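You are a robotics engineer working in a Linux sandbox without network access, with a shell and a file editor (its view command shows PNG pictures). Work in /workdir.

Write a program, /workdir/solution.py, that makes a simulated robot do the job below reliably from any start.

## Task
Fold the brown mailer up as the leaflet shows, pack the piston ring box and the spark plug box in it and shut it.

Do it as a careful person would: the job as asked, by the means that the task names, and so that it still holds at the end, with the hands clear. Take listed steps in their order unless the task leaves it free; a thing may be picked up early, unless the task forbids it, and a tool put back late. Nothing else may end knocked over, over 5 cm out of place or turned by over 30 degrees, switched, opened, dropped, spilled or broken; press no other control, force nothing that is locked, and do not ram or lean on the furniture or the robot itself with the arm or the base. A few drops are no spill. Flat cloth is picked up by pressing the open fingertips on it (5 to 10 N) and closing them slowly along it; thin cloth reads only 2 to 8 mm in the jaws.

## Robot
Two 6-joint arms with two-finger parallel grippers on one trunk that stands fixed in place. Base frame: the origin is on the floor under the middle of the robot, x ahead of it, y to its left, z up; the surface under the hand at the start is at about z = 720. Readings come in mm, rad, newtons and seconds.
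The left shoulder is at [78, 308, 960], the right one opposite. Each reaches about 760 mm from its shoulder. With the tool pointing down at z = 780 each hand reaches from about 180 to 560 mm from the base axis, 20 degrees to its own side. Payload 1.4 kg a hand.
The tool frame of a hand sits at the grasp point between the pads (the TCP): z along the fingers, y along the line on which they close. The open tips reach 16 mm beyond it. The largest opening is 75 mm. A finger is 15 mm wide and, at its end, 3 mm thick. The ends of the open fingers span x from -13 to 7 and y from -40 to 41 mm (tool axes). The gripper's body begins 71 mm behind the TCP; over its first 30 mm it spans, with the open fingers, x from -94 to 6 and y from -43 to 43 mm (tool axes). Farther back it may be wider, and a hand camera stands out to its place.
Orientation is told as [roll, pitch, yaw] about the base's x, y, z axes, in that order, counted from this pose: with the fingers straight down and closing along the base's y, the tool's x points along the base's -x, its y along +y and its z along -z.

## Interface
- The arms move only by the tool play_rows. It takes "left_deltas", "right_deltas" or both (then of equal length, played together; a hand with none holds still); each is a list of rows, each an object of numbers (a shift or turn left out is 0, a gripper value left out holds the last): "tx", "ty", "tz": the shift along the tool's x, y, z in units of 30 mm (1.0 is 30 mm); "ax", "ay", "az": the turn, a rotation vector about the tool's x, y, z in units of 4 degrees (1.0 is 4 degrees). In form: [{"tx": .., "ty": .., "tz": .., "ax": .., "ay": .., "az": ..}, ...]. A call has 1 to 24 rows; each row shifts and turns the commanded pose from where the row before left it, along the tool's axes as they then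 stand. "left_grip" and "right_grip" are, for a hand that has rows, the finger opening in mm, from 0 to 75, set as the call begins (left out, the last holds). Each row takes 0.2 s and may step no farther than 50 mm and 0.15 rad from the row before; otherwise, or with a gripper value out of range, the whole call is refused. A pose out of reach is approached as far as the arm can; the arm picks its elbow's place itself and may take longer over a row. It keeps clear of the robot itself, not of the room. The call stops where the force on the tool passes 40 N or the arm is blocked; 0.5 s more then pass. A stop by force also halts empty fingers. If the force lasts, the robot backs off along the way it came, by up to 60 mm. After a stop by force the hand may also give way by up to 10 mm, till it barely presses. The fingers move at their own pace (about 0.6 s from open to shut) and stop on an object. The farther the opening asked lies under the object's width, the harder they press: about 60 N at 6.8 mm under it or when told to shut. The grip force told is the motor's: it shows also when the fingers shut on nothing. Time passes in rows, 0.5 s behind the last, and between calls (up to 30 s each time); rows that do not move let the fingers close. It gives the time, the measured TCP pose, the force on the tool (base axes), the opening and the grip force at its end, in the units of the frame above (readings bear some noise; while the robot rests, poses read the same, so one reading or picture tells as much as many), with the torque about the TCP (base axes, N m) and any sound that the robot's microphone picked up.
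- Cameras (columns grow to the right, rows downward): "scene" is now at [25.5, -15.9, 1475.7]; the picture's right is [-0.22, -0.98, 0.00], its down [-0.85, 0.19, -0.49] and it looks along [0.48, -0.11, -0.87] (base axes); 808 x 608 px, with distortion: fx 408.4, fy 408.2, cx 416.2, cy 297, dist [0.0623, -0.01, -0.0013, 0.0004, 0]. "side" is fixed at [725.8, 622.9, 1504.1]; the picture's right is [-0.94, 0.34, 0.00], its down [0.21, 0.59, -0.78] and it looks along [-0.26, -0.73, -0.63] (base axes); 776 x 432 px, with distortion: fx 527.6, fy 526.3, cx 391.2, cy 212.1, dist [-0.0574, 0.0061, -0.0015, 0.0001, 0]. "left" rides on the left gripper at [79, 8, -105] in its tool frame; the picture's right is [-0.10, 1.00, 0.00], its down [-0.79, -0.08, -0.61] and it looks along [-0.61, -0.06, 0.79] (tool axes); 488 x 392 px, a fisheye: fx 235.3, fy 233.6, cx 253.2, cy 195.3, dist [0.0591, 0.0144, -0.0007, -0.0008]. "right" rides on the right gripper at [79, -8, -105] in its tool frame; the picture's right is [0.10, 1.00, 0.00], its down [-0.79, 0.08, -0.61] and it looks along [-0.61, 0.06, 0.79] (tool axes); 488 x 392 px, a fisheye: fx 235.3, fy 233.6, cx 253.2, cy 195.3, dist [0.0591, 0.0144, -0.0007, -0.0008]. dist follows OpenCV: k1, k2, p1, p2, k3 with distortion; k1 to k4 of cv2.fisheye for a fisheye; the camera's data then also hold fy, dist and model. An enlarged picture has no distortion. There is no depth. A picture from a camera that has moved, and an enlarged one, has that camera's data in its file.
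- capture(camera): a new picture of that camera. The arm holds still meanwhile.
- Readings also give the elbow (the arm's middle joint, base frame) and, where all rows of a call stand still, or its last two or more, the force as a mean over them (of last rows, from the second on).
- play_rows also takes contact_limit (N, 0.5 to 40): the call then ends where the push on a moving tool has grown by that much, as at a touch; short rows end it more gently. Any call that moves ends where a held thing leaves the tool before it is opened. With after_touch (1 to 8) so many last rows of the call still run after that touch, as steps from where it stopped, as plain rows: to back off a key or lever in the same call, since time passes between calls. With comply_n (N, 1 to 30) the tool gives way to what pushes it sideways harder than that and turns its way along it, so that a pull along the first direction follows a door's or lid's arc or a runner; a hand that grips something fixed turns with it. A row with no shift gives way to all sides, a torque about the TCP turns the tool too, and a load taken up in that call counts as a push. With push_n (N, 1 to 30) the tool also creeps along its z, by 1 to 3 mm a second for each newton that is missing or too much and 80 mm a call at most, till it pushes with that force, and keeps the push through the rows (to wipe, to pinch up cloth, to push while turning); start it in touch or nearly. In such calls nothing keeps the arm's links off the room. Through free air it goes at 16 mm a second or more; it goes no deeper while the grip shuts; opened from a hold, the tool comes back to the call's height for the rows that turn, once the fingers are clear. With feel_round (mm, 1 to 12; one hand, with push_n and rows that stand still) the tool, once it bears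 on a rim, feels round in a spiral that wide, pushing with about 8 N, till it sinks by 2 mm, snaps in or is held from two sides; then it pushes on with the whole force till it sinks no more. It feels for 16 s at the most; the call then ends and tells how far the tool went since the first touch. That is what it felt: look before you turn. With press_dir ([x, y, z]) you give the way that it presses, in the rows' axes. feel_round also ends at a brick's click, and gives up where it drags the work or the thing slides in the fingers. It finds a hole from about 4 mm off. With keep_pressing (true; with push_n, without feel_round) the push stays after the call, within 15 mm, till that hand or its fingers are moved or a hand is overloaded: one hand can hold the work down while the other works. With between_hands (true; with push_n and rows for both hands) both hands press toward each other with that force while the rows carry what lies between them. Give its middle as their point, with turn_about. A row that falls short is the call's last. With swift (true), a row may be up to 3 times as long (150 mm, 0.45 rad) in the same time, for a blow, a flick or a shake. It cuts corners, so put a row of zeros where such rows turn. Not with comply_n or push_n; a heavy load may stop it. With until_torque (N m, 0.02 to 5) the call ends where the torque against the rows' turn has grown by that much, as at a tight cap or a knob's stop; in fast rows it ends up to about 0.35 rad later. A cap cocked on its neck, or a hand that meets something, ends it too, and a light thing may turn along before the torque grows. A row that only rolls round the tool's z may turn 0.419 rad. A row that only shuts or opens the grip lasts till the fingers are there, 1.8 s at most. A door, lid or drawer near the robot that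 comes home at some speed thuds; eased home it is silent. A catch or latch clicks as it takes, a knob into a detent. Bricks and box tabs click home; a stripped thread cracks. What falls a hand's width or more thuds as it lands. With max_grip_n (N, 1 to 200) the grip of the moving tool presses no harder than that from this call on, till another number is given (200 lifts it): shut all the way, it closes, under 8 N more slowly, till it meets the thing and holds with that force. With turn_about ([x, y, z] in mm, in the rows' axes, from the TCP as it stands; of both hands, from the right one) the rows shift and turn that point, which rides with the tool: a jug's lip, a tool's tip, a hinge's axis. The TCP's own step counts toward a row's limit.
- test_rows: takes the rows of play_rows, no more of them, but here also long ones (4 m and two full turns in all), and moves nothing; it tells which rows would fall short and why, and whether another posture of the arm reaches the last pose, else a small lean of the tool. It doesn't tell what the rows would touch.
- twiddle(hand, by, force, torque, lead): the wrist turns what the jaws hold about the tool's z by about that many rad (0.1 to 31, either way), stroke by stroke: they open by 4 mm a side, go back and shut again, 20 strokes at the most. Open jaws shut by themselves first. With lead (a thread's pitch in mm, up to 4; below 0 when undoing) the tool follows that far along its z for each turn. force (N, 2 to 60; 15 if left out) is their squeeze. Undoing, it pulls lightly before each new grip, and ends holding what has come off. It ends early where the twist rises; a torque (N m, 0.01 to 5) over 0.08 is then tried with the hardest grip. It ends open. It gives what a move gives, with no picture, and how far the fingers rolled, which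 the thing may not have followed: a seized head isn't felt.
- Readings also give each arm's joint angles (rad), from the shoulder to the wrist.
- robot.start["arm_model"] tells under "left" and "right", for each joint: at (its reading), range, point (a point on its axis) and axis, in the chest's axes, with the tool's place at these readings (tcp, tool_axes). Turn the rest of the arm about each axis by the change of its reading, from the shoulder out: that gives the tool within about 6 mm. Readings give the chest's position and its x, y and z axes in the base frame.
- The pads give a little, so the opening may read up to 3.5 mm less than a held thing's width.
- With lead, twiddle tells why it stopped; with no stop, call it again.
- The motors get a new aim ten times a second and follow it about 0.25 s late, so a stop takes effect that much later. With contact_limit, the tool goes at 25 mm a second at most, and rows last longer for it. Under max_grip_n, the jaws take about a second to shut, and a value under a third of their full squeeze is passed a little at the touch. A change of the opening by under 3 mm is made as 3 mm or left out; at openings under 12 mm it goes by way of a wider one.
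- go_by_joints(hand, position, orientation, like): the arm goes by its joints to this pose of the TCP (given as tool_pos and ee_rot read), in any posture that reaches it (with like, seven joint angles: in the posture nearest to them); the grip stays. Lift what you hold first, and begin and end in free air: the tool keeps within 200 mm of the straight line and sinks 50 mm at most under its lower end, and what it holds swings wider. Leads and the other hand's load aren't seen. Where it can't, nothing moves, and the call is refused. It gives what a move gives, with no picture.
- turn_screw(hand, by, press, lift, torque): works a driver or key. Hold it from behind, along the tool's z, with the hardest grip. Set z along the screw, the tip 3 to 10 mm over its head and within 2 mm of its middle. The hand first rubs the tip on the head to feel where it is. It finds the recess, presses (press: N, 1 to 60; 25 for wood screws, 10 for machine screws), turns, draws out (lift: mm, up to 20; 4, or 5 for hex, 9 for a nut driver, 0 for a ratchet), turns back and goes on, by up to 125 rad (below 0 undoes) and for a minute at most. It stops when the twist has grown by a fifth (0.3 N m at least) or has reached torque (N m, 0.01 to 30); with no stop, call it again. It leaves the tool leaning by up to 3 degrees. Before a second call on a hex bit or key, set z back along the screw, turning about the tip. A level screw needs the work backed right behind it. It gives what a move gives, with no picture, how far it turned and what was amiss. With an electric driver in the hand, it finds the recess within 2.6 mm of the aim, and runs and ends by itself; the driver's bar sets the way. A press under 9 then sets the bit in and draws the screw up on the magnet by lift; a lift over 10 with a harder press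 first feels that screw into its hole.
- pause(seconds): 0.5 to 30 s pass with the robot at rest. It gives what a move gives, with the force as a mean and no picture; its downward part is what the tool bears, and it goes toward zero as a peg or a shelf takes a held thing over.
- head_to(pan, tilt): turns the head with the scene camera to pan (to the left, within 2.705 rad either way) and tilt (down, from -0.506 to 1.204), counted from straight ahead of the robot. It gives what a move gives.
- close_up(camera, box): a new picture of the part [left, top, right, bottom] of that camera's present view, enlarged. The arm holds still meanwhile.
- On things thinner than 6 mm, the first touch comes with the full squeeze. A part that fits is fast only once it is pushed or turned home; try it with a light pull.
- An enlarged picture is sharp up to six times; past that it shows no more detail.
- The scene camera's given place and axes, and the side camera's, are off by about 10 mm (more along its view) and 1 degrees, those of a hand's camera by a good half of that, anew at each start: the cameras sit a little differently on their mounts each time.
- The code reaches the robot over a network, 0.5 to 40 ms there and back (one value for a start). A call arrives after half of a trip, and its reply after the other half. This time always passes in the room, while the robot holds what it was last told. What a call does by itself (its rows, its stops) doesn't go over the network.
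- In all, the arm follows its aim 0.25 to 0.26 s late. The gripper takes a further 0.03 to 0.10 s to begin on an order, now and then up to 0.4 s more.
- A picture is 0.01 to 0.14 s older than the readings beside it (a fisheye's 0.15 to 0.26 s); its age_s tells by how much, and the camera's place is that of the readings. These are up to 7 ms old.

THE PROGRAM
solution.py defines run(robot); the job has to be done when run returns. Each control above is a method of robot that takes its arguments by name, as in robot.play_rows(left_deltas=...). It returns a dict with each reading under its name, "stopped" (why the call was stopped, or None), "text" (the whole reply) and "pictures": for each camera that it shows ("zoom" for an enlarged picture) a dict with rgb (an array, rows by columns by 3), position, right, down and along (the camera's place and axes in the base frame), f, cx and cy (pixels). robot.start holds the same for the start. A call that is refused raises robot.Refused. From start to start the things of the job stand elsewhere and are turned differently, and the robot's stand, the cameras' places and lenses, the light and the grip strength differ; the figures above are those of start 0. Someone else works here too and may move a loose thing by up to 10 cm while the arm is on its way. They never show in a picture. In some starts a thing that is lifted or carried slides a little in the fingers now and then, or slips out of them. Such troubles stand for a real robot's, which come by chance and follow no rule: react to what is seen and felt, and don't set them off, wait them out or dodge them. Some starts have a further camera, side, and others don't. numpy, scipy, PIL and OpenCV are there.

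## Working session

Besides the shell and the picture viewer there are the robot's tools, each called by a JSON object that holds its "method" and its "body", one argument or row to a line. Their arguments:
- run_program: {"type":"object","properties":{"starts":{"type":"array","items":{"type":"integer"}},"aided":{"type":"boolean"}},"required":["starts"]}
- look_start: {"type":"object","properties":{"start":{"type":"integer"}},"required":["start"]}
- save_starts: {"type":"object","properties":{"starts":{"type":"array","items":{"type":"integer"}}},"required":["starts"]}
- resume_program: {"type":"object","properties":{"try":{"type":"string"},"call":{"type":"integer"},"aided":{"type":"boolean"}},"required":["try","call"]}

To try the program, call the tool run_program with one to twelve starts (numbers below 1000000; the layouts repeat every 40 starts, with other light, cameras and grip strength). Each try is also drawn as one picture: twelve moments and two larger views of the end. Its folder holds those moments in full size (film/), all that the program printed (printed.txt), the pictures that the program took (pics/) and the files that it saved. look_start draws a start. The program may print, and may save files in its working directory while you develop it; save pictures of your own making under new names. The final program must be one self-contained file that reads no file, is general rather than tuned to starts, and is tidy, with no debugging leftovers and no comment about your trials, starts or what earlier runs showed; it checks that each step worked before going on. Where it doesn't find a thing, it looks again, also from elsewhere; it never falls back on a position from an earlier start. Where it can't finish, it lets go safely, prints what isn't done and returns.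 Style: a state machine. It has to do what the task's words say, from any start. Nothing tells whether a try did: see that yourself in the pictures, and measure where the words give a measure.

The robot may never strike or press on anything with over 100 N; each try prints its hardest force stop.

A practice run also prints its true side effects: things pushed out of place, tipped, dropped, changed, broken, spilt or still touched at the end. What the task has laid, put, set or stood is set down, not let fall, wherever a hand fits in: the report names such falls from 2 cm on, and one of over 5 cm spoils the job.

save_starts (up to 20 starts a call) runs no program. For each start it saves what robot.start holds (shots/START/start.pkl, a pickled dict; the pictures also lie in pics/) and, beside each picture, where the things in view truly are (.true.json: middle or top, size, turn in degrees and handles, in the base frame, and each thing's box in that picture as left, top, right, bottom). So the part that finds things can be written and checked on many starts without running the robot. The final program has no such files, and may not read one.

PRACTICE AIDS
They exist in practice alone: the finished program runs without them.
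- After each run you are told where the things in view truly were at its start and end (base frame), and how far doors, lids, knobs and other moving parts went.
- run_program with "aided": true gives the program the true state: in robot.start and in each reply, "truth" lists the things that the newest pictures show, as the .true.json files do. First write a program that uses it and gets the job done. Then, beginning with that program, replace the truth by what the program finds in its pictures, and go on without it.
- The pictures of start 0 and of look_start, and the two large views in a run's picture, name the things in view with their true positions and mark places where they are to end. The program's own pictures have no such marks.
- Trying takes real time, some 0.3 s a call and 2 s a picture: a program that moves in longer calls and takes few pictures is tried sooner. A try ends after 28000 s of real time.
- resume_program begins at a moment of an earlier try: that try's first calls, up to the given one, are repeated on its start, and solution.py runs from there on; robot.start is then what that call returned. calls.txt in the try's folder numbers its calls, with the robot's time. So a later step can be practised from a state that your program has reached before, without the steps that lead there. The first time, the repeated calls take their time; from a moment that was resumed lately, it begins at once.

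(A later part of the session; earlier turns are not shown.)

```bash
cd /workdir && cat src/p4_motion.py
```

```text
# ------------------------------------------------------------------ moving

BACK_OF_BENCH = (410, 65), (560, 500)      # distance from the front edge and height of the ramp and the leaflet


def rest_spot(name):
    return Spot(vec(290, 420 * SIDES[name], 905), POINTING_DOWN)


def joint_path(corners):
    """Rows of joint angles through the corners, eased at both ends."""
    corners = np.array(corners)
    lengths = abs(np.diff(corners, axis=0) / vec(0.08, 0.08, 0.08, 0.11, 0.11, 0.12)).max(1)
    marks = np.r_[0, np.cumsum(lengths)]
    strides = np.r_[0.5, np.ones(max(0, int(np.ceil(marks[-1] - 1.6)))), 0.6, 0.35, 0.15]
    stations = np.cumsum(strides) / strides.sum() * marks[-1]
    return list(np.transpose([np.interp(stations, marks, joint) for joint in corners.T]))


class Body:
    """Both arms, moved one at a time and kept clear of each other and of the work."""

    def __init__(self, robot):
        self.robot = robot
        self.arms = {side: Arm(name, robot.start) for side, name in ((LEFT, "left"), (RIGHT, "right"))}
        self.mailer = self.edge = self.pinning = None
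        self.parcels = []
        self.clicks = 0

    def call(self, control, **arguments):
        reply = getattr(self.robot, control)(**arguments)
        self.clicks += "click" in reply["text"]
        if "left_tool_pos" in reply:
            for arm in self.arms.values():
                arm.read(reply)
        return reply

    def other(self, arm):
        return self.arms[RIGHT if arm is self.arms[LEFT] else LEFT]

    def after_stop(self, moving, reason):
        """A stop takes the load off both arms; it is harmless where card has merely left loose fingers."""
        holder = self.arms.get(self.pinning)
        for arm in self.arms.values():
            arm.sent = arm.reading
        if "left the tool" not in reason or holder in moving or any(parcel.held for parcel in self.parcels):
            raise Setback(reason)
        if holder:
            goal = holder.goal
            holder.start_over()
            self.move(holder, [goal])

    def after_short_row(self, arm, reason, opening):
        """A row that falls short is harmless where the wrist has merely relaxed as the fingers opened."""
        if not (opening and "by 0.0 mm" in reason):
            arm.sent = arm.reading
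            raise Setback(reason)
        arm.sent = arm.sent[0], arm.reading[1]

    def play_together(self, commands, **options):
        """Plays the commands of one arm or both, and goes on where a call ends early for a harmless reason."""
        for _ in range(15):
            commands = {arm: arm.cut_up(poses or [arm.sent]) for arm, poses in commands.items()}
            count = min(24, max(map(len, commands.values())))
            played = {arm: (poses + poses[-1:] * count)[:count] for arm, poses in commands.items()}
            reply = self.call("play_rows", **{arm.name + "_deltas": arm.rows(poses) for arm, poses in played.items()}, **options)
            short = re.search(r"(left|right) hand out of reach.*", reply["text"])
            hitch = reply["stopped"] or short and short[0]
            row = int(re.search(r"row (\d+)|$", hitch or "")[1] or count)
            for arm, poses in played.items():
                arm.sent = poses[row - 1]
            if reply["stopped"]:
                self.after_stop(played, hitch)
            elif short:
                self.after_short_row(self.arms[SIDES[short[1]] * LEFT], hitch, bool(options))
            else:
                options = {}
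            commands = {arm: poses[min(row, count - bool(hitch)):] for arm, poses in commands.items()}
            if not any(commands.values()):
                return
        raise Setback("the arm is stopped again and again")

    def play(self, arm, commands, grip=None, squeeze=200):
        options = {} if grip is None else {arm.name + "_grip": float(grip), "max_grip_n": float(squeeze)}
        self.play_together({arm: commands}, **options)

    def move(self, arm, spots, pace=12, **options):
        self.play(arm, arm.follow(spots, pace), **options)

    def work(self, arm, spots, pace=12, **options):
        """Moves through spots that are given in the mailer's frame."""
        self.move(arm, [self.mailer.placed(spot) for spot in spots], pace, **options)

    def set_grip(self, arm, opening, squeeze=200):
        self.play(arm, [arm.sent] * (6 if squeeze < 200 else 2), grip=opening, squeeze=squeeze)

    def touch_down(self, arm, spot, force):
        """Sets the fingertips gently on a spot (base frame) and presses down."""
        self.move(arm, [spot.shifted(7 * Z)])
        self.settle(arm, 2.5)
        self.play(arm, arm.follow([replace(spot, force=-3 * Z)], 2.5) + arm.follow([replace(spot, force=-force * Z)], 12))

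    def settle(self, arm, within=1.2):
        for _ in range(3):
            if np.linalg.norm(arm.miss()) < within:
                break
            before = arm.motors
            self.play(arm, arm.nudge())
            arm.slack = np.clip(arm.slack + arm.motors - before, -BACKLASH, BACKLASH)

    def go_by_joints(self, arm, spot):
        """The one move to an absolute pose; after it the commanded pose is known."""
        (tcp, axes), = arm.follow([spot], np.inf)[-1:]
        turned = Rotation.from_matrix(axes @ POINTING_DOWN).as_euler("xyz")
        self.call("go_by_joints", hand=arm.name, position=tcp.tolist(), orientation=turned.tolist(),
                  like=np.insert(arm.wanted, 2, 0).tolist())
        arm.sent = tcp, axes

    def depth(self, points):
        """How far behind the bench's front edge points are."""
        normal, offset = self.edge
        return points @ normal - offset

    def gap_to_back(self, balls):
        """How far the balls are from what stands along the back of the bench."""
        if self.edge is None:
            return np.inf
        depth, height = self.depth(balls[:, :3]), balls[:, 2] - BENCH
        return min((np.hypot(np.maximum(back - depth, 0), np.maximum(height - top, 0)) - balls[:, 3]).min()
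                   for back, top in BACK_OF_BENCH)

    def room_at(self, arm, spot, gap):
        """How comfortable a spot is for an arm: below 0 it is out of reach or too near the trunk."""
        margin = arm.margin(spot)
        if margin < 0.06:
            return margin - 0.06
        balls = arm_balls(arm.name, arm.joints_for(spot), gap)
        return min(margin - 0.06, (gap_to_trunk(balls) - 20) / 100, (self.gap_to_back(balls) - 10) / 100, 0.25)

    def clearance(self, arm, q, gap):
        balls, other = arm_balls(arm.name, q, gap), self.other(arm)
        gaps = [(balls[:, 2] - balls[:, 3]).min() - BENCH, self.gap_to_back(balls), gap_to_trunk(balls) - 5,
                gap_between(balls, arm_balls(other.name, other.wanted, other.gap)) - 10]
        gaps += [parcel.gap_to(balls) for parcel in self.parcels if not parcel.held]
        if self.mailer:
            gaps += self.mailer.gaps_to(balls).values()
        return min(gaps)

    def route(self, arm, end, gap):
        """The first of a few ways through the air that keeps clear of everything, else the clearest."""
        def raised(q, by):
            tcp, axes = links(arm.name, q)[:2]
            higher, margin = solve(arm.name, tcp + by * Z, axes)
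            return higher if margin > 0.05 or by == 0 else None

        start = arm.wanted
        rest = arm.joints_for(rest_spot(arm.name))
        heights = sorted(product((0, 40, 90, 150), repeat=2), key=sum)
        ways = [[start, raised(start, up), *by, raised(end, down), end] for by in ([], [rest]) for up, down in heights]
        ends = [(links(arm.name, q)[0], self.clearance(arm, q, gap)) for q in (start, end)]
        best, best_slack = None, -np.inf
        for corners in ways:
            if any(corner is None for corner in corners):
                continue
            path, slack = joint_path(corners), np.inf
            for q in path[:-1]:
                tcp = links(arm.name, q)[0]
                needed = min(22, *(room + 0.1 * np.linalg.norm(tcp - place) - 3 for place, room in ends))
                slack = min(slack, self.clearance(arm, q, gap) - needed)
                if slack < min(best_slack, 0):
                    break
            if slack > best_slack:
                best, best_slack = path, slack
            if slack >= 0:
                break
        return best

    def travel(self, arm, spot, grip=None):
        if arm.margin(spot) < -0.05:
            raise Setback(f"the {arm.name} hand cannot reach {spot.point.round()}")
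        path = self.route(arm, arm.joints_for(spot), max(arm.gap, grip or 0))
        self.play(arm, arm.swing(path[:-1]) + [arm.step_to(spot)], grip=grip)

    def rest(self, arm):
        self.travel(arm, rest_spot(arm.name))



# ------------------------------------------------------------------ looking

HEAD_PAN, HEAD_TILT = -0.05, 1.05
SHOULDER_PLATE = np.array([(105, y, 850, 68) for y in range(-400, 401, 30)], float)
OWN_HAND_BALLS = 31
GOOD_SHARE, GOOD_PARCEL = 0.62, 0.6


class Watcher(Body):
    """The body with its three cameras, and what they tell of the work and of the arms' own errors."""

    def __init__(self, robot):
        super().__init__(robot)
        pictures = robot.start["pictures"]
        self.belief = Belief()
        self.casts = {name: colour_cast(pictures[name]) for name in ("scene", *SIDES)}
        self.mounts = {arm.name: fit_mount(Camera.of(pictures[arm.name]).seen_from(*arm.reading)) for arm in self.arms.values()}
        self.head = None

    def adopt(self):
        self.mailer = mailer_of(self.belief.state)
        for arm in self.arms.values():
            arm.offset = arm_error(self.belief.state, arm.name)

    def expect(self, angles, spread=12):
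        for hinge, angle in angles.items():
            self.belief.expect(hinge_index(hinge), angle, spread)
        self.adopt()

    def hiding(self, looking=None):
        """Balls for what the robot hides from a camera."""
        balls = [] if looking else [SHOULDER_PLATE]
        for arm in self.arms.values():
            filled = arm_balls(arm.name, arm.joints(), arm.gap)
            balls.append(filled[:OWN_HAND_BALLS] + (0, 0, 0, 3) if arm is looking else filled + (0, 0, 0, 8))
        return np.vstack(balls)

    def head_view(self, point, radius):
        """An enlarged picture of what lies within a radius of a point."""
        size = vec(*self.head.picture["rgb"].shape[1::-1])
        half = np.minimum(self.head.picture["f"] * radius / np.linalg.norm(point - self.head.position) * size / size[1], size / 2)
        middle = np.clip(self.head.project(point), half, size - half)
        box = np.r_[middle - half, middle + half].round().astype(int).tolist()
        picture = self.call("close_up", camera="scene", box=box)["pictures"]["zoom"]
        return View(Camera.of(picture), self.casts["scene"], self.hiding())

    def hand_view(self, arm):
        time.sleep(0.4)
        picture = self.call("capture", camera=arm.name)["pictures"][arm.name]
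        if self.mounts[arm.name][1] < 0.7 and arm.gap > 74:
            anew = fit_mount(Camera.of(picture).seen_from(*arm.reading))
            self.mounts[arm.name] = max(self.mounts[arm.name], anew, key=lambda mount: mount[1])
        self.belief.expect(SLACK[arm.name], 0, SLACK_SPREAD)
        self.belief.loosen(ZEROS[arm.name], 0.03)
        self.adopt()
        return View(replace(self.mounts[arm.name][0], picture=picture), self.casts[arm.name], self.hiding(arm), arm)

    def explain(self, view, needed=GOOD_SHARE):
        state, information, share = self.belief.fit(view)
        if share >= needed:
            self.belief.accept(state, information)
            self.adopt()
        return share >= needed

    def search_mailer(self):
        """Finds the mailer wherever it is on the bench."""
        view = self.head_view(vec(440, -60, BENCH), 420)
        for place in self.belief.search(view):
            self.belief.expect(PLACE, place, (10, 10, 4))
            if self.explain(view, 0.5):
                return view
        raise Setback("the mailer is not to be seen")

    def look(self):
        """Sees from the head how the mailer lies after it was touched."""
        view = self.head_view(self.mailer.to_base(vec(0, 50, 50)), 205)
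        for place, hinges in (((2.5, 2.5, 1.2), 3.2), ((12, 12, 6), 10)):
            self.belief.loosen(PLACE, place)
            self.belief.loosen(HINGES, hinges)
            if self.explain(view):
                return
        self.search_mailer()

    def sight(self, arm, load=np.zeros((0, 4))):
        """Sees from a hand where its fingers truly are; a mailer that is not where it was is a setback."""
        self.belief.loosen(PLACE, (0.5, 0.5, 0.15))
        self.belief.loosen(HINGES, 0.7)
        view = self.hand_view(arm)
        view.balls = np.vstack([view.balls, load])
        if not self.explain(view, 0.5):
            before = self.mailer
            self.look()
            if np.linalg.norm(self.mailer.to_base(FLOOR_CORNERS) - before.to_base(FLOOR_CORNERS), axis=1).max() > 10:
                raise Setback("the mailer has moved")
            self.explain(view, 0.35)
        return view

    def sight_parcel(self, arm, parcel):
        """Sees from a hand just where a box lies; one that is not about where it was is a setback."""
        view = self.hand_view(arm)
        self.explain(view, 0.5)
        found, score = fit_parcel(view, view.camera(self.belief.state), parcel, 20, 20)
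        self.note("parcel from hand", round(score, 2), found.centre - parcel.centre, wrapped(found.yaw - parcel.yaw, 180))
        if score < GOOD_PARCEL:
            raise Setback(f"the {parcel.name} is not where it was")
        parcel.centre, parcel.yaw = found.centre, found.yaw

    def look_at_parcel(self, parcel):
        """Finds a box from the head: where it was, else anywhere on the bench; says whether it is there."""
        for anywhere in (False, True):
            if anywhere:
                view = self.head_view(vec(520, 40, BENCH), 380)
                found, score = search_parcel(view, view.camera(self.belief.state), parcel)
                if score < 0.3:
                    return False
                parcel.centre = found.centre
            if parcel.centre is not None:
                view = self.head_view(parcel.centre, 130)
                found, score = fit_parcel(view, view.camera(self.belief.state), parcel.lying_at(*parcel.centre[:2]), 24)
                if score > GOOD_PARCEL:
                    parcel.centre, parcel.yaw = found.centre, found.yaw
                    return True
        return False

    def look_at_parcels(self):
        for parcel in self.parcels:
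            if not parcel.packed and not self.look_at_parcel(parcel):
                raise Setback(f"the {parcel.name} is not to be seen")

    def calibrate(self, arm):
        """A look at the flat blank from two sides tells the arm's errors."""
        side = SIDES[arm.name]
        x, y, _ = self.mailer.to_base(40 * Y)
        for swing, tilt in ((0, 5), (50 * side, 30)):
            for nearer in range(0, 300, 15):
                point = vec(np.clip(x - nearer / 2, 360, 430), side * np.clip(side * y + 70 + nearer, -40, 250), BENCH + 110)
                away = bearing(point - arm_base(arm.name))
                spot = Spot(point, lean(away - swing, tilt, away + 180 + swing))
                if arm.margin(spot) > 0.15:
                    break
            self.travel(arm, spot, grip=75)
            self.sight(arm)
        self.rest(arm)

    def survey(self):
        """Takes the hands out of the view, then finds the mailer, the boxes and the bench's edge."""
        for arm in self.arms.values():
            self.go_by_joints(arm, rest_spot(arm.name))
        self.call("head_to", pan=HEAD_PAN, tilt=HEAD_TILT)
        self.head = Camera.of(self.call("capture", camera="scene")["pictures"]["scene"])
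        self.belief.state[PLACE] = 400, -100, -90
        view = self.search_mailer()
        self.look()
        for arm in self.arms.values():
            self.calibrate(arm)
        self.look_at_parcels()
        on_bench = np.array([thing.centre for thing in (self.mailer, *self.parcels)])
        self.edge = find_bench_edge(view, view.camera(self.belief.state), on_bench)[1:]
```

```bash
cd /workdir && cat src/p1_arm.py src/p2_mailer.py
```

```text
"""Folds the brown mailer, packs the two small boxes in it and shuts it.

Lengths are in mm and forces in N. The mailer's own frame has its origin under the middle of its
floor, X to its right, Y toward its lid and Z up; hinge angles are in degrees, 0 when flat.
"""
import re
import time
from collections import Counter
from dataclasses import dataclass, field, replace
from itertools import islice, product, takewhile

import cv2
import numpy as np
from scipy.spatial.transform import Rotation

# ------------------------------------------------------------------ geometry

X, Y, Z = np.eye(3)
BENCH = 720.0


def vec(*values):
    return np.array(values, float)


def unit(vector):
    return vector / (np.linalg.norm(vector, axis=-1, keepdims=True) + 1e-12)


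def turn(vector):
    """The rotation matrix of a rotation vector."""
    return cv2.Rodrigues(np.asarray(vector, float))[0]


def turn_vector(axes):
    return Rotation.from_matrix(axes).as_rotvec()


def about(axis, degrees):
    return turn(axis * np.radians(degrees))


def heading(degrees):
    return vec(np.cos(np.radians(degrees)), np.sin(np.radians(degrees)), 0)


def bearing(vector):
    return np.degrees(np.arctan2(vector[1], vector[0]))


def wrapped(degrees, period=360):
    return (degrees + period / 2) % period - period / 2


def steps(first, last, step):
    return np.linspace(first, last, int(np.ceil(abs(last - first) / step)) + 1)


def lean(toward, tilt, camera):
    """Tool axes: fingers down, the camera on the bearing `camera`, then the tips tilted to `toward`."""
    return about(heading(toward - 90), tilt) @ about(Z, camera) @ np.diag([1.0, -1, -1])


# ------------------------------------------------------------------ arms

SIDES = {"left": 1, "right": -1}
LOW = vec(-2.583, -1.536, 0.26, -1.536, 0.035, -2.059)
HIGH = vec(3.019, 2.059, 3.054, 1.536, 3.107, 2.059)
UPPER_ARM, FOREARM, FOREARM_KINK = 264.0, np.hypot(245, 60), np.arctan2(60, 245)
FLANGE_TO_TCP = vec(166.3, 0, -44)
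FLANGE_TO_TOOL = np.array([[0, 0, 1.0], [0, 1, 0], [-1, 0, 0]])
POINTING_DOWN = np.diag([-1.0, 1, -1])
GAINS = vec(80, 80, 80, 10, 10, 10)                          # N m / rad
FLEX = np.radians([0.11, 0.06, 0.11, 0.4, 0.5, 0.5])         # rad / N m, behind the encoders
SAG = np.radians([0, 0.11, 0.33, 0.55, 0.5, 0.5])            # the same under the arm's own weight
BACKLASH = np.radians([0.2, 0.22, 0.23, 0.22, 0.12, 0.6])
PLAY = BACKLASH + np.radians([0.2, 0.6, 0.35, 0.35, 0.3, 0.25])   # backlash and friction together
TIP = vec(0, 0, 15.5)


def arm_base(name):
    return vec(60, 300 * SIDES[name], 960)


def links(name, q):
    """The TCP, the tool's axes, and a point and the axis of each joint."""
    mirror = -SIDES[name]
    base = arm_base(name)
    swivel = turn(Z * mirror * q[0])
    shoulder = base + swivel @ vec(20, 0, 0)
    elbow = shoulder + swivel @ turn(Y * q[1]) @ vec(0, 0, UPPER_ARM)
    fore = swivel @ turn(Y * (q[1] + q[2] - np.pi / 2))
    knuckle = elbow + fore @ vec(245, 0, 60)
    pitched = fore @ turn(Y * q[3])
    wrist = knuckle + pitched @ vec(74, 0, 0)
    yawed = pitched @ turn(Z * -mirror * (q[4] - np.pi / 2))
    flange = yawed @ turn(X * mirror * q[5])
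    across = swivel[:, 1]
    return (wrist + flange @ FLANGE_TO_TCP, flange @ FLANGE_TO_TOOL,
            np.array([base, shoulder, elbow, knuckle, wrist, wrist]),
            np.array([Z * mirror, across, across, across, -mirror * pitched[:, 2], mirror * yawed[:, 0]]))


def solve(name, tcp, axes):
    """The joint angles for a tool pose, and how far inside the arm's limits they are (rad)."""
    mirror = -SIDES[name]
    flange = axes @ FLANGE_TO_TOOL.T
    wrist = tcp - flange @ FLANGE_TO_TCP - arm_base(name)
    azimuth = np.arctan2(wrist[1], wrist[0])
    swivel = turn(Z * azimuth)
    along = swivel.T @ flange[:, 0]
    sideways, pitch = np.arcsin(np.clip(along[1], -1, 1)), np.arctan2(-along[2], along[0])
    pitched = swivel @ turn(Y * pitch)
    knuckle = swivel.T @ (wrist - 74 * pitched[:, 0]) - vec(20, 0, 0)
    span = np.hypot(knuckle[0], knuckle[2])
    bend = np.arccos(np.clip((span ** 2 - UPPER_ARM ** 2 - FOREARM ** 2) / (2 * UPPER_ARM * FOREARM), -1, 1))
    shoulder = (np.arctan2(knuckle[0], knuckle[2])
                - np.arctan2(FOREARM * np.sin(bend), UPPER_ARM + FOREARM * np.cos(bend)))
    elbow = bend + FOREARM_KINK
    roll = (pitched @ turn(Z * sideways)).T @ flange
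    q = vec(mirror * azimuth, shoulder, elbow, pitch - (shoulder + elbow - np.pi / 2),
            np.pi / 2 - mirror * sideways, mirror * np.arctan2(roll[2, 1], roll[1, 1]))
    return q, min((q - LOW).min(), (HIGH - q).min(), (UPPER_ARM + FOREARM - 4 - span) / 150)


def tool_pose(reply, name):
    axes = Rotation.from_euler("xyz", reply[name + "_ee_rot"]).as_matrix() @ POINTING_DOWN
    return np.array(reply[name + "_tool_pos"], float), axes


@dataclass
class Spot:
    """Where the point `tip` of a tool is to be, how the tool is turned, and the force it exerts there."""
    point: np.ndarray
    axes: np.ndarray
    force: np.ndarray = field(default_factory=lambda: np.zeros(3))
    tip: np.ndarray = field(default_factory=lambda: TIP)

    @property
    def tcp(self):
        return self.point - self.axes @ self.tip

    def shifted(self, by):
        return replace(self, point=self.point + by, force=np.zeros(3))

    def turned(self, pivot, rotation):
        return replace(self, point=pivot + rotation @ (self.point - pivot), axes=rotation @ self.axes)


class Setback(Exception):
    """A step did not go as planned; it can be tried again."""


class Arm:
    """Turns true poses of the fingers into commands for soft joints with friction and wrong zeros."""

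    def __init__(self, name, reply):
        self.name = name
        self.offset = np.zeros(6)
        self.read(reply)
        self.sent = self.reading
        self.start_over()

    def read(self, reply):
        self.reading = tool_pose(reply, self.name)
        self.motors = solve(self.name, *self.reading)[0]
        self.gap = reply[self.name + "_finger_gap"]

    def start_over(self):
        """Drops what was planned, to go on from where the arm stands."""
        self.lead, self.slack, self.load = np.zeros((3, 6))
        self.wanted = self.joints()
        self.goal = self.spot()

    def bending(self, q, load):
        """What the true joint angles have beyond the motors' readings."""
        tcp, axes, points, directions = links(self.name, q)
        middles = np.vstack([(points[1:4] + points[2:5]) / 2, points[4], tcp + axes @ vec(-38, 0, -110)])
        weights = 9.81e-3 * vec(1.3, 1.0, 0.45, 0.4, 0.75)
        levers = np.cross(directions[:, None], middles[None] - points[:, None])[..., 2]
        gravity = -(np.triu(levers, -1) * weights).sum(1)
        return self.offset + SAG * gravity - FLEX * load - self.slack

    def joints(self):
        return self.motors + self.bending(self.motors, self.load)

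    def spot(self, tip=TIP):
        tcp, axes = links(self.name, self.joints())[:2]
        return Spot(tcp + axes @ tip, axes, tip=tip)

    def joints_for(self, spot):
        return solve(self.name, spot.tcp, spot.axes)[0]

    def margin(self, spot):
        """How far inside their limits the motors are at a spot."""
        q, margin = solve(self.name, spot.tcp, spot.axes)
        q = q - self.offset
        return min(margin, (q - LOW).min(), (HIGH - q).min())

    def command(self):
        q = self.wanted - self.bending(self.wanted, self.load) + self.lead - self.slack + self.load / GAINS
        return links(self.name, np.clip(q, LOW + 0.02, HIGH - 0.02))[:2]

    def step_to(self, spot):
        q, margin = solve(self.name, spot.tcp, spot.axes)
        if margin < -0.1 or spot.point[2] < BENCH - 12:
            raise Setback(f"the {self.name} hand cannot reach {spot.point.round()}")
        points, directions = links(self.name, q)[2:]
        self.lead = np.clip(self.lead + 8 * (q - self.wanted), -PLAY, PLAY)
        self.slack = self.lead * BACKLASH / PLAY
        self.load = np.cross(directions, (spot.point - points) / 1000) @ spot.force
        self.wanted, self.goal = q, spot
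        return self.command()

    def follow(self, spots, pace):
        """Commands for straight lines through the spots, `pace` mm a row."""
        commands = []
        for spot in spots:
            old = self.goal
            start = old.tcp + old.axes @ spot.tip
            twist = turn_vector(old.axes.T @ spot.axes)
            rows = int(np.ceil(max(1, np.linalg.norm(spot.point - start) / pace, np.linalg.norm(twist) / 0.12,
                                   np.linalg.norm(spot.force - old.force) / (1 + pace / 5))))
            for share in np.arange(1, rows + 1) / rows:
                commands.append(self.step_to(Spot(
                    start + (spot.point - start) * share, old.axes @ turn(twist * share),
                    old.force + (spot.force - old.force) * share, spot.tip)))
        return commands

    def swing(self, path):
        """Commands for a path of joint angles through free air."""
        poses = [links(self.name, q)[:2] for q in path]
        return [self.step_to(Spot(tcp + axes @ TIP, axes)) for tcp, axes in poses]

    def miss(self):
        return self.goal.point - self.spot(self.goal.tip).point

    def nudge(self):
        """A command that makes up for what the joints still lack of the last spot."""
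        lack = self.wanted - self.joints()
        way = np.sign(lack)
        lead = way * np.maximum(0.8 * PLAY, way * (self.lead + lack - self.slack) + BACKLASH)
        self.lead = np.where(abs(lack) > np.radians(0.12), np.clip(lead, -4 * PLAY, 4 * PLAY), self.lead)
        return [self.command()]

    def cut_up(self, commands):
        """The commands, with more between them wherever a row would be too long."""
        poses = [self.sent]
        for tcp, axes in commands:
            (start, old), twist = poses[-1], turn_vector(poses[-1][1].T @ axes)
            pieces = int(max(np.linalg.norm(tcp - start) / 48, np.linalg.norm(twist) / 0.145)) + 1
            poses += [(start + (tcp - start) * share, old @ turn(twist * share)) for share in np.arange(1, pieces + 1) / pieces]
        return poses[1:]

    def rows(self, commands):
        """The rows of play_rows for the commands."""
        moves = [np.r_[(tcp - start) @ old / 30, np.degrees(turn_vector(old.T @ axes)) / 4]
                 for (start, old), (tcp, axes) in zip([self.sent, *commands], commands)]
        return [dict(zip(("tx", "ty", "tz", "ax", "ay", "az"), move.tolist())) for move in moves]


def arm_balls(name, q, gap):
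    """Balls (x, y, z, radius) that fill the hand and the forearm, the fingers' first."""
    tcp, axes, points, directions = links(name, q)
    hand = [(x, side * (gap / 2 + max(0, (10 - z) * 0.16)), z, radius) for side in (1, -1) for x, z, radius in
            ((0, 10, 5), (-3, -2, 8), (-14, -14, 9), (-2, -18, 8), (-8, -36, 14), (-32, -36, 14),
             (-8, -58, 16), (-40, -58, 16), (-76, -60, 16))]
    hand += [(x, y, -82, 19) for x in (-10, -44, -78) for y in (-28, 0, 28)]
    hand += [(-44, 0, z, 31) for z in (-110, -135, -160, -185)]
    hand += [(x, SIDES[name] * x / 10, -120, 8) for x in (5, 25, 45, 62)] + [(80, 8 * SIDES[name], -118, 18)]
    hand = np.array(hand, float)
    hand[:, :3] = hand[:, :3] @ axes.T + tcp
    forearm = [(*(points[3] + (points[2] - points[3]) * share + 15 * Z), 42) for share in np.linspace(0.15, 1, 7)]
    motor = directions[4] * SIDES[name]
    wrist = [(*(points[4] + 72 * motor), 31), (*(points[4] + 68 * motor + 0.28 * (points[3] - points[4])), 31),
             (*(points[4] + 10 * motor), 32), (*(0.8 * points[3] + 0.2 * points[4] + 7 * motor), 46)]
    return np.vstack([hand, wrist, forearm])


def finger_ridges():
    """Points along the four edges of the shut fingers."""
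    heights = np.arange(15.5, -54, -1.5)
    back = np.interp(-heights, [-15.5, 30, 53], [-6, -45, -92])
    half = np.interp(-heights, [-15.5, 12, 53], [2.3, 7, 24])
    return np.vstack([np.c_[x, side * half, heights] for x in (back, np.full_like(back, 6)) for side in (1, -1)])


FINGER_RIDGES = finger_ridges()


def standing(point, axes):
    """A hand whose fingertips stand on a level surface at a point."""
    return Spot(point, axes, tip=TIP - np.clip(8 * axes[2], -1, 1) * (6, 2.3, 0))


def gap_to_trunk(balls):
    outside = np.maximum(abs(balls[:, :3] - vec(20, 0, 840)) - vec(108, 400, 22), 0)
    return (np.linalg.norm(outside, axis=1) - balls[:, 3]).min() - 40


def gap_between(balls, others):
    distances = np.linalg.norm(balls[:, None, :3] - others[None, :, :3], axis=2)
    return (distances - balls[:, None, 3] - others[None, :, 3]).min()


# ------------------------------------------------------------------ the mailer

CARD = 2.8
HALF_WIDTH, HALF_DEPTH, HEIGHT = 85.7, 50.5, 58.8
EAR_HINGE, EAR_LENGTH = 82.4, 46.0
LID_LENGTH, LID_HALF_WIDTH, WING_LENGTH, TUCK_LENGTH = 97.7, 74.4, 49.8, 53.6
OUTER_WALL, WALL_TOP, INNER_WALL = 59.0, 6.9, 56.2
LEFT, RIGHT = -1, 1


@dataclass
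class Panel:
    """A piece of the flat blank with the hinge that joins it to its parent."""
    parent: str
    pivot: np.ndarray
    axis: np.ndarray
    outline: np.ndarray


def sided(side, name):
    return ("right " if side == RIGHT else "left ") + name


def make_panels():
    def symmetric(half):
        return np.array(half + [(-x, y) for x, y in half[::-1]])

    ear = np.array([(82.4, 53.8), (124.5, 53.8), (128.4, 57.7), (128.4, 91.3), (104, 106.2), (82.4, 107.4)])
    wing = np.array([(74.4, 112.1), (85, 114.2), (95, 119.3), (105, 128), (115, 140), (124.2, 153.8),
                     (124.2, 183.6), (74.4, 201)])
    outer = np.array([(85.7, -50.5), (90, -52), (144.7, -52), (144.7, 52), (90, 52), (85.7, 50.5)])
    top = np.array([(144.7, -47.8), (151.6, -47.8), (151.6, 47.8), (144.7, 47.8)])
    inner = np.array([(151.6, -47.8), (207.8, -44.8), (207.8, 44.8), (151.6, 47.8)])
    panels = {
        "floor": Panel(None, 0 * X, X, symmetric([(85.7, -50.5), (85.7, 50.5)])),
        "front wall": Panel("floor", -50.5 * Y, -X, symmetric(
            [(3.3, -99), (8.5, -102.8), (11, -109.4), (82.4, -109.4), (82.4, -50.5)])),
        "back wall": Panel("floor", 50.5 * Y, X, symmetric([(82.4, 50.5), (82.4, 109.3)])),
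        "lid": Panel("back wall", 109.3 * Y, X, symmetric([(74.4, 109.3), (74.4, 207)])),
        "tuck flap": Panel("lid", 207 * Y, X, symmetric(
            [(69.9, 207), (69.9, 238.6), (68.1, 247.1), (63.4, 254.1), (56.3, 258.9), (48, 260.6)]))}
    for side in (LEFT, RIGHT):
        for name, parent, hinge, outline in (
                ("front ear", "front wall", 82.4, ear * (1, -1)), ("back ear", "back wall", 82.4, ear),
                ("outer wall", "floor", 85.7, outer), ("wall top", sided(side, "outer wall"), 144.7, top),
                ("inner wall", sided(side, "wall top"), 151.6, inner), ("lid wing", "lid", 74.4, wing)):
            panels[sided(side, name)] = Panel(parent, side * hinge * X, -side * Y, outline * (side, 1))
    return panels


PANELS = make_panels()
NAMES = list(PANELS)
FLOOR_CORNERS = np.c_[PANELS["floor"].outline, np.zeros(4)]


RASTER_ORIGIN = vec(215, 115)
SLOTS = [np.array([(80.7, -11), (76.3, -11), (76.3, 11), (80.7, 11)]) * (side, 1) for side in (LEFT, RIGHT)]


def blank_raster():
    """The flat blank at half a millimetre a cell: which panel lies there."""
    raster = np.full((770, 860), -1, np.int16)
    for index, outline in [*enumerate(panel.outline for panel in PANELS.values()), *((-1, slot) for slot in SLOTS)]:
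        cv2.fillPoly(raster, [((outline + RASTER_ORIGIN) * 16).astype(np.int32)], index, shift=3)
    return raster


BLANK = blank_raster()


def panel_at(points):
    columns, rows = np.moveaxis((points[..., :2] + RASTER_ORIGIN) * 2 + 0.5, -1, 0)
    return BLANK[np.clip(rows, 0, BLANK.shape[0] - 1).astype(int), np.clip(columns, 0, BLANK.shape[1] - 1).astype(int)]


def inside(outline, points):
    a, b = outline, np.roll(outline, -1, 0)
    x, y = points[:, :1], points[:, 1:2]
    crossing = a[:, 0] + (y - a[:, 1]) * (b[:, 0] - a[:, 0]) / (b[:, 1] - a[:, 1] + 1e-12)
    return (((a[:, 1] > y) != (b[:, 1] > y)) & (x < crossing)).sum(1) % 2 == 1


def distance_to(outline, points):
    """Distance in the plane from points to a polygon, 0 inside it."""
    edges = np.roll(outline, -1, 0) - outline
    offsets = points[:, None, :2] - outline
    shares = np.clip((offsets * edges).sum(2) / (edges ** 2).sum(1), 0, 1)
    return np.linalg.norm(offsets - shares[..., None] * edges, axis=2).min(1) * ~inside(outline, points)


def panel_frames(angles):
    """For each panel the rotation and shift from the flat blank's mid-plane to the mailer's frame."""
    frames = {"floor": (np.eye(3), Z * CARD / 2)}
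    for name, panel in PANELS.items():
        if panel.parent:
            fold = about(panel.axis, angles.get(name, 0))
            axes, shift = frames[panel.parent]
            frames[name] = axes @ fold, axes @ (panel.pivot - fold @ panel.pivot) + shift
    return frames


def on_panel(name, angles, x, y, z=0):
    """Where a point of the flat blank gets to, and its panel's axes."""
    axes, shift = panel_frames(angles)[name]
    return axes @ vec(x, y, z) + shift, axes


def against(angles, point, axes, force=0.0, off=0.0, face=1):
    """Shut fingers that push on the card's outer face (-1: inner), their tip at a point of the blank and never lower."""
    place, panel = on_panel(NAMES[panel_at(vec(*point))], angles, *point)
    in_plane = [index for index, (other, _) in enumerate(panel_frames(angles).values()) if other[:, 2] @ panel[:, 2] > 0.95]
    panel = panel * (1, 1, face)
    normal = panel[:, 2]
    back = unit(-normal + Z * max(0, normal[2]))
    ridges, way = (FINGER_RIDGES - TIP) @ axes.T @ panel + CARD / 2 * Z, back @ panel
    depths = -ridges[:, 2] / way[2]
    on_card = np.isin(panel_at((ridges + depths[:, None] * way)[:, :2] + point), in_plane)
    push = normal - 0.5 * min(0, axes[:, 2] @ normal) * axes[:, 2]
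    return Spot(place + (depths[on_card].max(initial=CARD / 2) + off) * back, axes, force * push / (push @ normal))


@dataclass
class Mailer:
    centre: np.ndarray
    yaw: float
    angles: dict = field(default_factory=lambda: dict.fromkeys(NAMES[1:], 0.0))

    @property
    def axes(self):
        return about(Z, self.yaw)

    def to_base(self, points):
        return points @ self.axes.T + self.centre

    def from_base(self, points):
        return (points - self.centre) @ self.axes

    def placed(self, spot):
        axes = self.axes
        return Spot(self.to_base(spot.point), axes @ spot.axes, axes @ spot.force, spot.tip)

    def gaps_to(self, balls):
        """For each panel how far it is from the nearest of the balls."""
        points, gaps = self.from_base(balls[:, :3]), {}
        for name, (axes, shift) in panel_frames(self.angles).items():
            flat = (points - shift) @ axes
            gaps[name] = (np.hypot(distance_to(PANELS[name].outline, flat), flat[:, 2]) - balls[:, 3]).min() - CARD / 2
        return gaps


@dataclass
class Parcel:
    """One of the two boxes to be packed; its yaw is the bearing of its length."""
    name: str
    size: np.ndarray
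    green: bool
    berth: float            # where along X it is to lie in the mailer
    centre: np.ndarray = None
    yaw: float = 0.0
    held: bool = False
    packed: bool = False

    def lying_at(self, x, y):
        return replace(self, centre=vec(x, y, BENCH + self.size[2] / 2))

    def extent(self, direction):
        """How long the box is along a direction."""
        return abs(direction @ about(Z, self.yaw)) @ self.size

    def ball(self):
        """One ball that holds the box however it is turned."""
        return vec(*self.centre[:2], BENCH, np.linalg.norm(self.size[:2]) / 2)[None]

    def balls(self):
        spans = (self.size - self.size[2]) / 2
        grid = np.array(list(product(*(steps(-span, span, 14) for span in spans))))
        return np.c_[grid @ about(Z, self.yaw).T + self.centre, np.full(len(grid), 0.75 * self.size[2])]

    def gap_to(self, balls):
        if self.centre is None:
            return np.inf
        outside = np.maximum(abs((balls[:, :3] - self.centre) @ about(Z, self.yaw)) - self.size / 2, 0)
        return (np.linalg.norm(outside, axis=1) - balls[:, 3]).min()
```

```bash
cd /workdir && sed -n 515,546p src/p5_job.py; cat dev/ed.py; cat dev/build.py; ls dev
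```

```text
        for effort in (1, 1.2):
            if self.mailer.angles[hinge] < enough:
                self.push(side, hinge, stroke, stroke.rows[-1][0], 88, effort)
        if self.mailer.angles[hinge] < enough - 12:
            raise Setback(f"the {hinge} springs back")

    # -------------------------------------------------------------- folding

    def ear_hold(self, wall, side, wall_angle, ear_angle, swivel):
        """The hand astride an ear, its fingers turned by `swivel` toward the wall's foot."""
        end = 1 if wall == "back wall" else -1
        ear = sided(side, wall.replace("wall", "ear"))
        place, axes = on_panel(ear, {wall: wall_angle, ear: ear_angle}, side * (EAR_HINGE + 26), end * 79)
        swivelled = axes @ about(Z, end * side * swivel)
        return Spot(place, np.c_[-swivelled[:, 1], side * swivelled[:, 2], -side * swivelled[:, 0]])

    def raise_wall(self, wall, side):
        """An ear, lifted a little, is the handle by which a flat wall is bent up."""
        def hold(angle):
            return self.ear_hold(wall, side, angle, 33, np.interp(angle, [10, 45, 88], [0, 21, 38]))

        arm, end = self.arms[side], 1 if wall == "back wall" else -1
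        ear = sided(side, wall.replace("wall", "ear"))
        self.pin(-side, standing(vec(0, 5 * end, CARD), lean(90 - 60 * side, 28, outward(-side))), 0, 20)
        for push in (3.6, 4.4, 3.0):
            if self.mailer.angles[ear] < 10:
                self.lift_ear(side, ear, end * 75, push)
        if self.mailer.angles[ear] < 10:
            raise Setback(f"the {ear} does not come up")
        now = max(0, self.mailer.angles[wall])
        gap, axes = 30, self.ear_hold(wall, side, 0, 30, 0).axes
        under = [Spot(vec(side * x, end * 79, z), axes, tip=pad(axes, gap, -Z)) for x, z in ((150, 22), (136, 4.5), (112, 4.5))]
def sub(f,a,b,n=1):
    s=open(f).read(); assert s.count(a)>=1,(f,a); open(f,'w').write(s.replace(a,b) if n==0 else s.replace(a,b,n))
def between(f,a,b,new):
    s=open(f).read(); i=s.index(a); j=s.index(b,i); open(f,'w').write(s[:i]+new+s[j:])
P1,P2,P3,P4,P5=['/workdir/src/'+n for n in('p1_arm.py','p2_mailer.py','p3_sight.py','p4_motion.py','p5_job.py')]
"""build.py [final | aid [TRY CALL [STATE]]] [-s STOPSTATE] : concatenates src into solution.py"""
import sys,glob,json
a=sys.argv[1:]; opts={}
while len(a)>1 and a[-2].startswith('--'): opts[a[-2][2:]]=a[-1]; a=a[:-2]
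code=''.join(open(f).read() for f in sorted(glob.glob('/workdir/src/p*.py')))
open('/workdir/dev/sol.py','w').write(code)
if a and a[0]!='final':
    opts.update(mode=a[0],src=a[1] if len(a)>1 else None,call=int(a[2]) if len(a)>2 else None,state=a[3] if len(a)>3 else None)
    code+=f"\nOPTS={opts!r}\n"+open('/workdir/dev/wrap.py').read()
if a: open('/workdir/solution.py','w').write(code)
__pycache__
addstate.py
base.py
build.py
cal.py
cal2.py
cal3.py
chk.py
drift.py
dry.py
dry2.py
dryall.py
ed.py
edges.json
exp.py
fing.py
geo.py
kin.py
lab.py
lay.py
ld.py
lg.sh
mkedges.py
model.py
mont.py
mount.py
o_ear.py
o_ear2.py
opt.py
poses.py
rect.py
see.py
selfcol.pkl
selfcol.py
selfcol0.pkl
selffit.py
seq.py
sol.py
stiff.py
t1.py
t_arms.py
t_be.py
t_far.py
t_inhand.py
t_lp.py
t_parcel.py
t_shovel.py
t_shut.py
tops.py
tr.sh
vis.py
wrap.py
```

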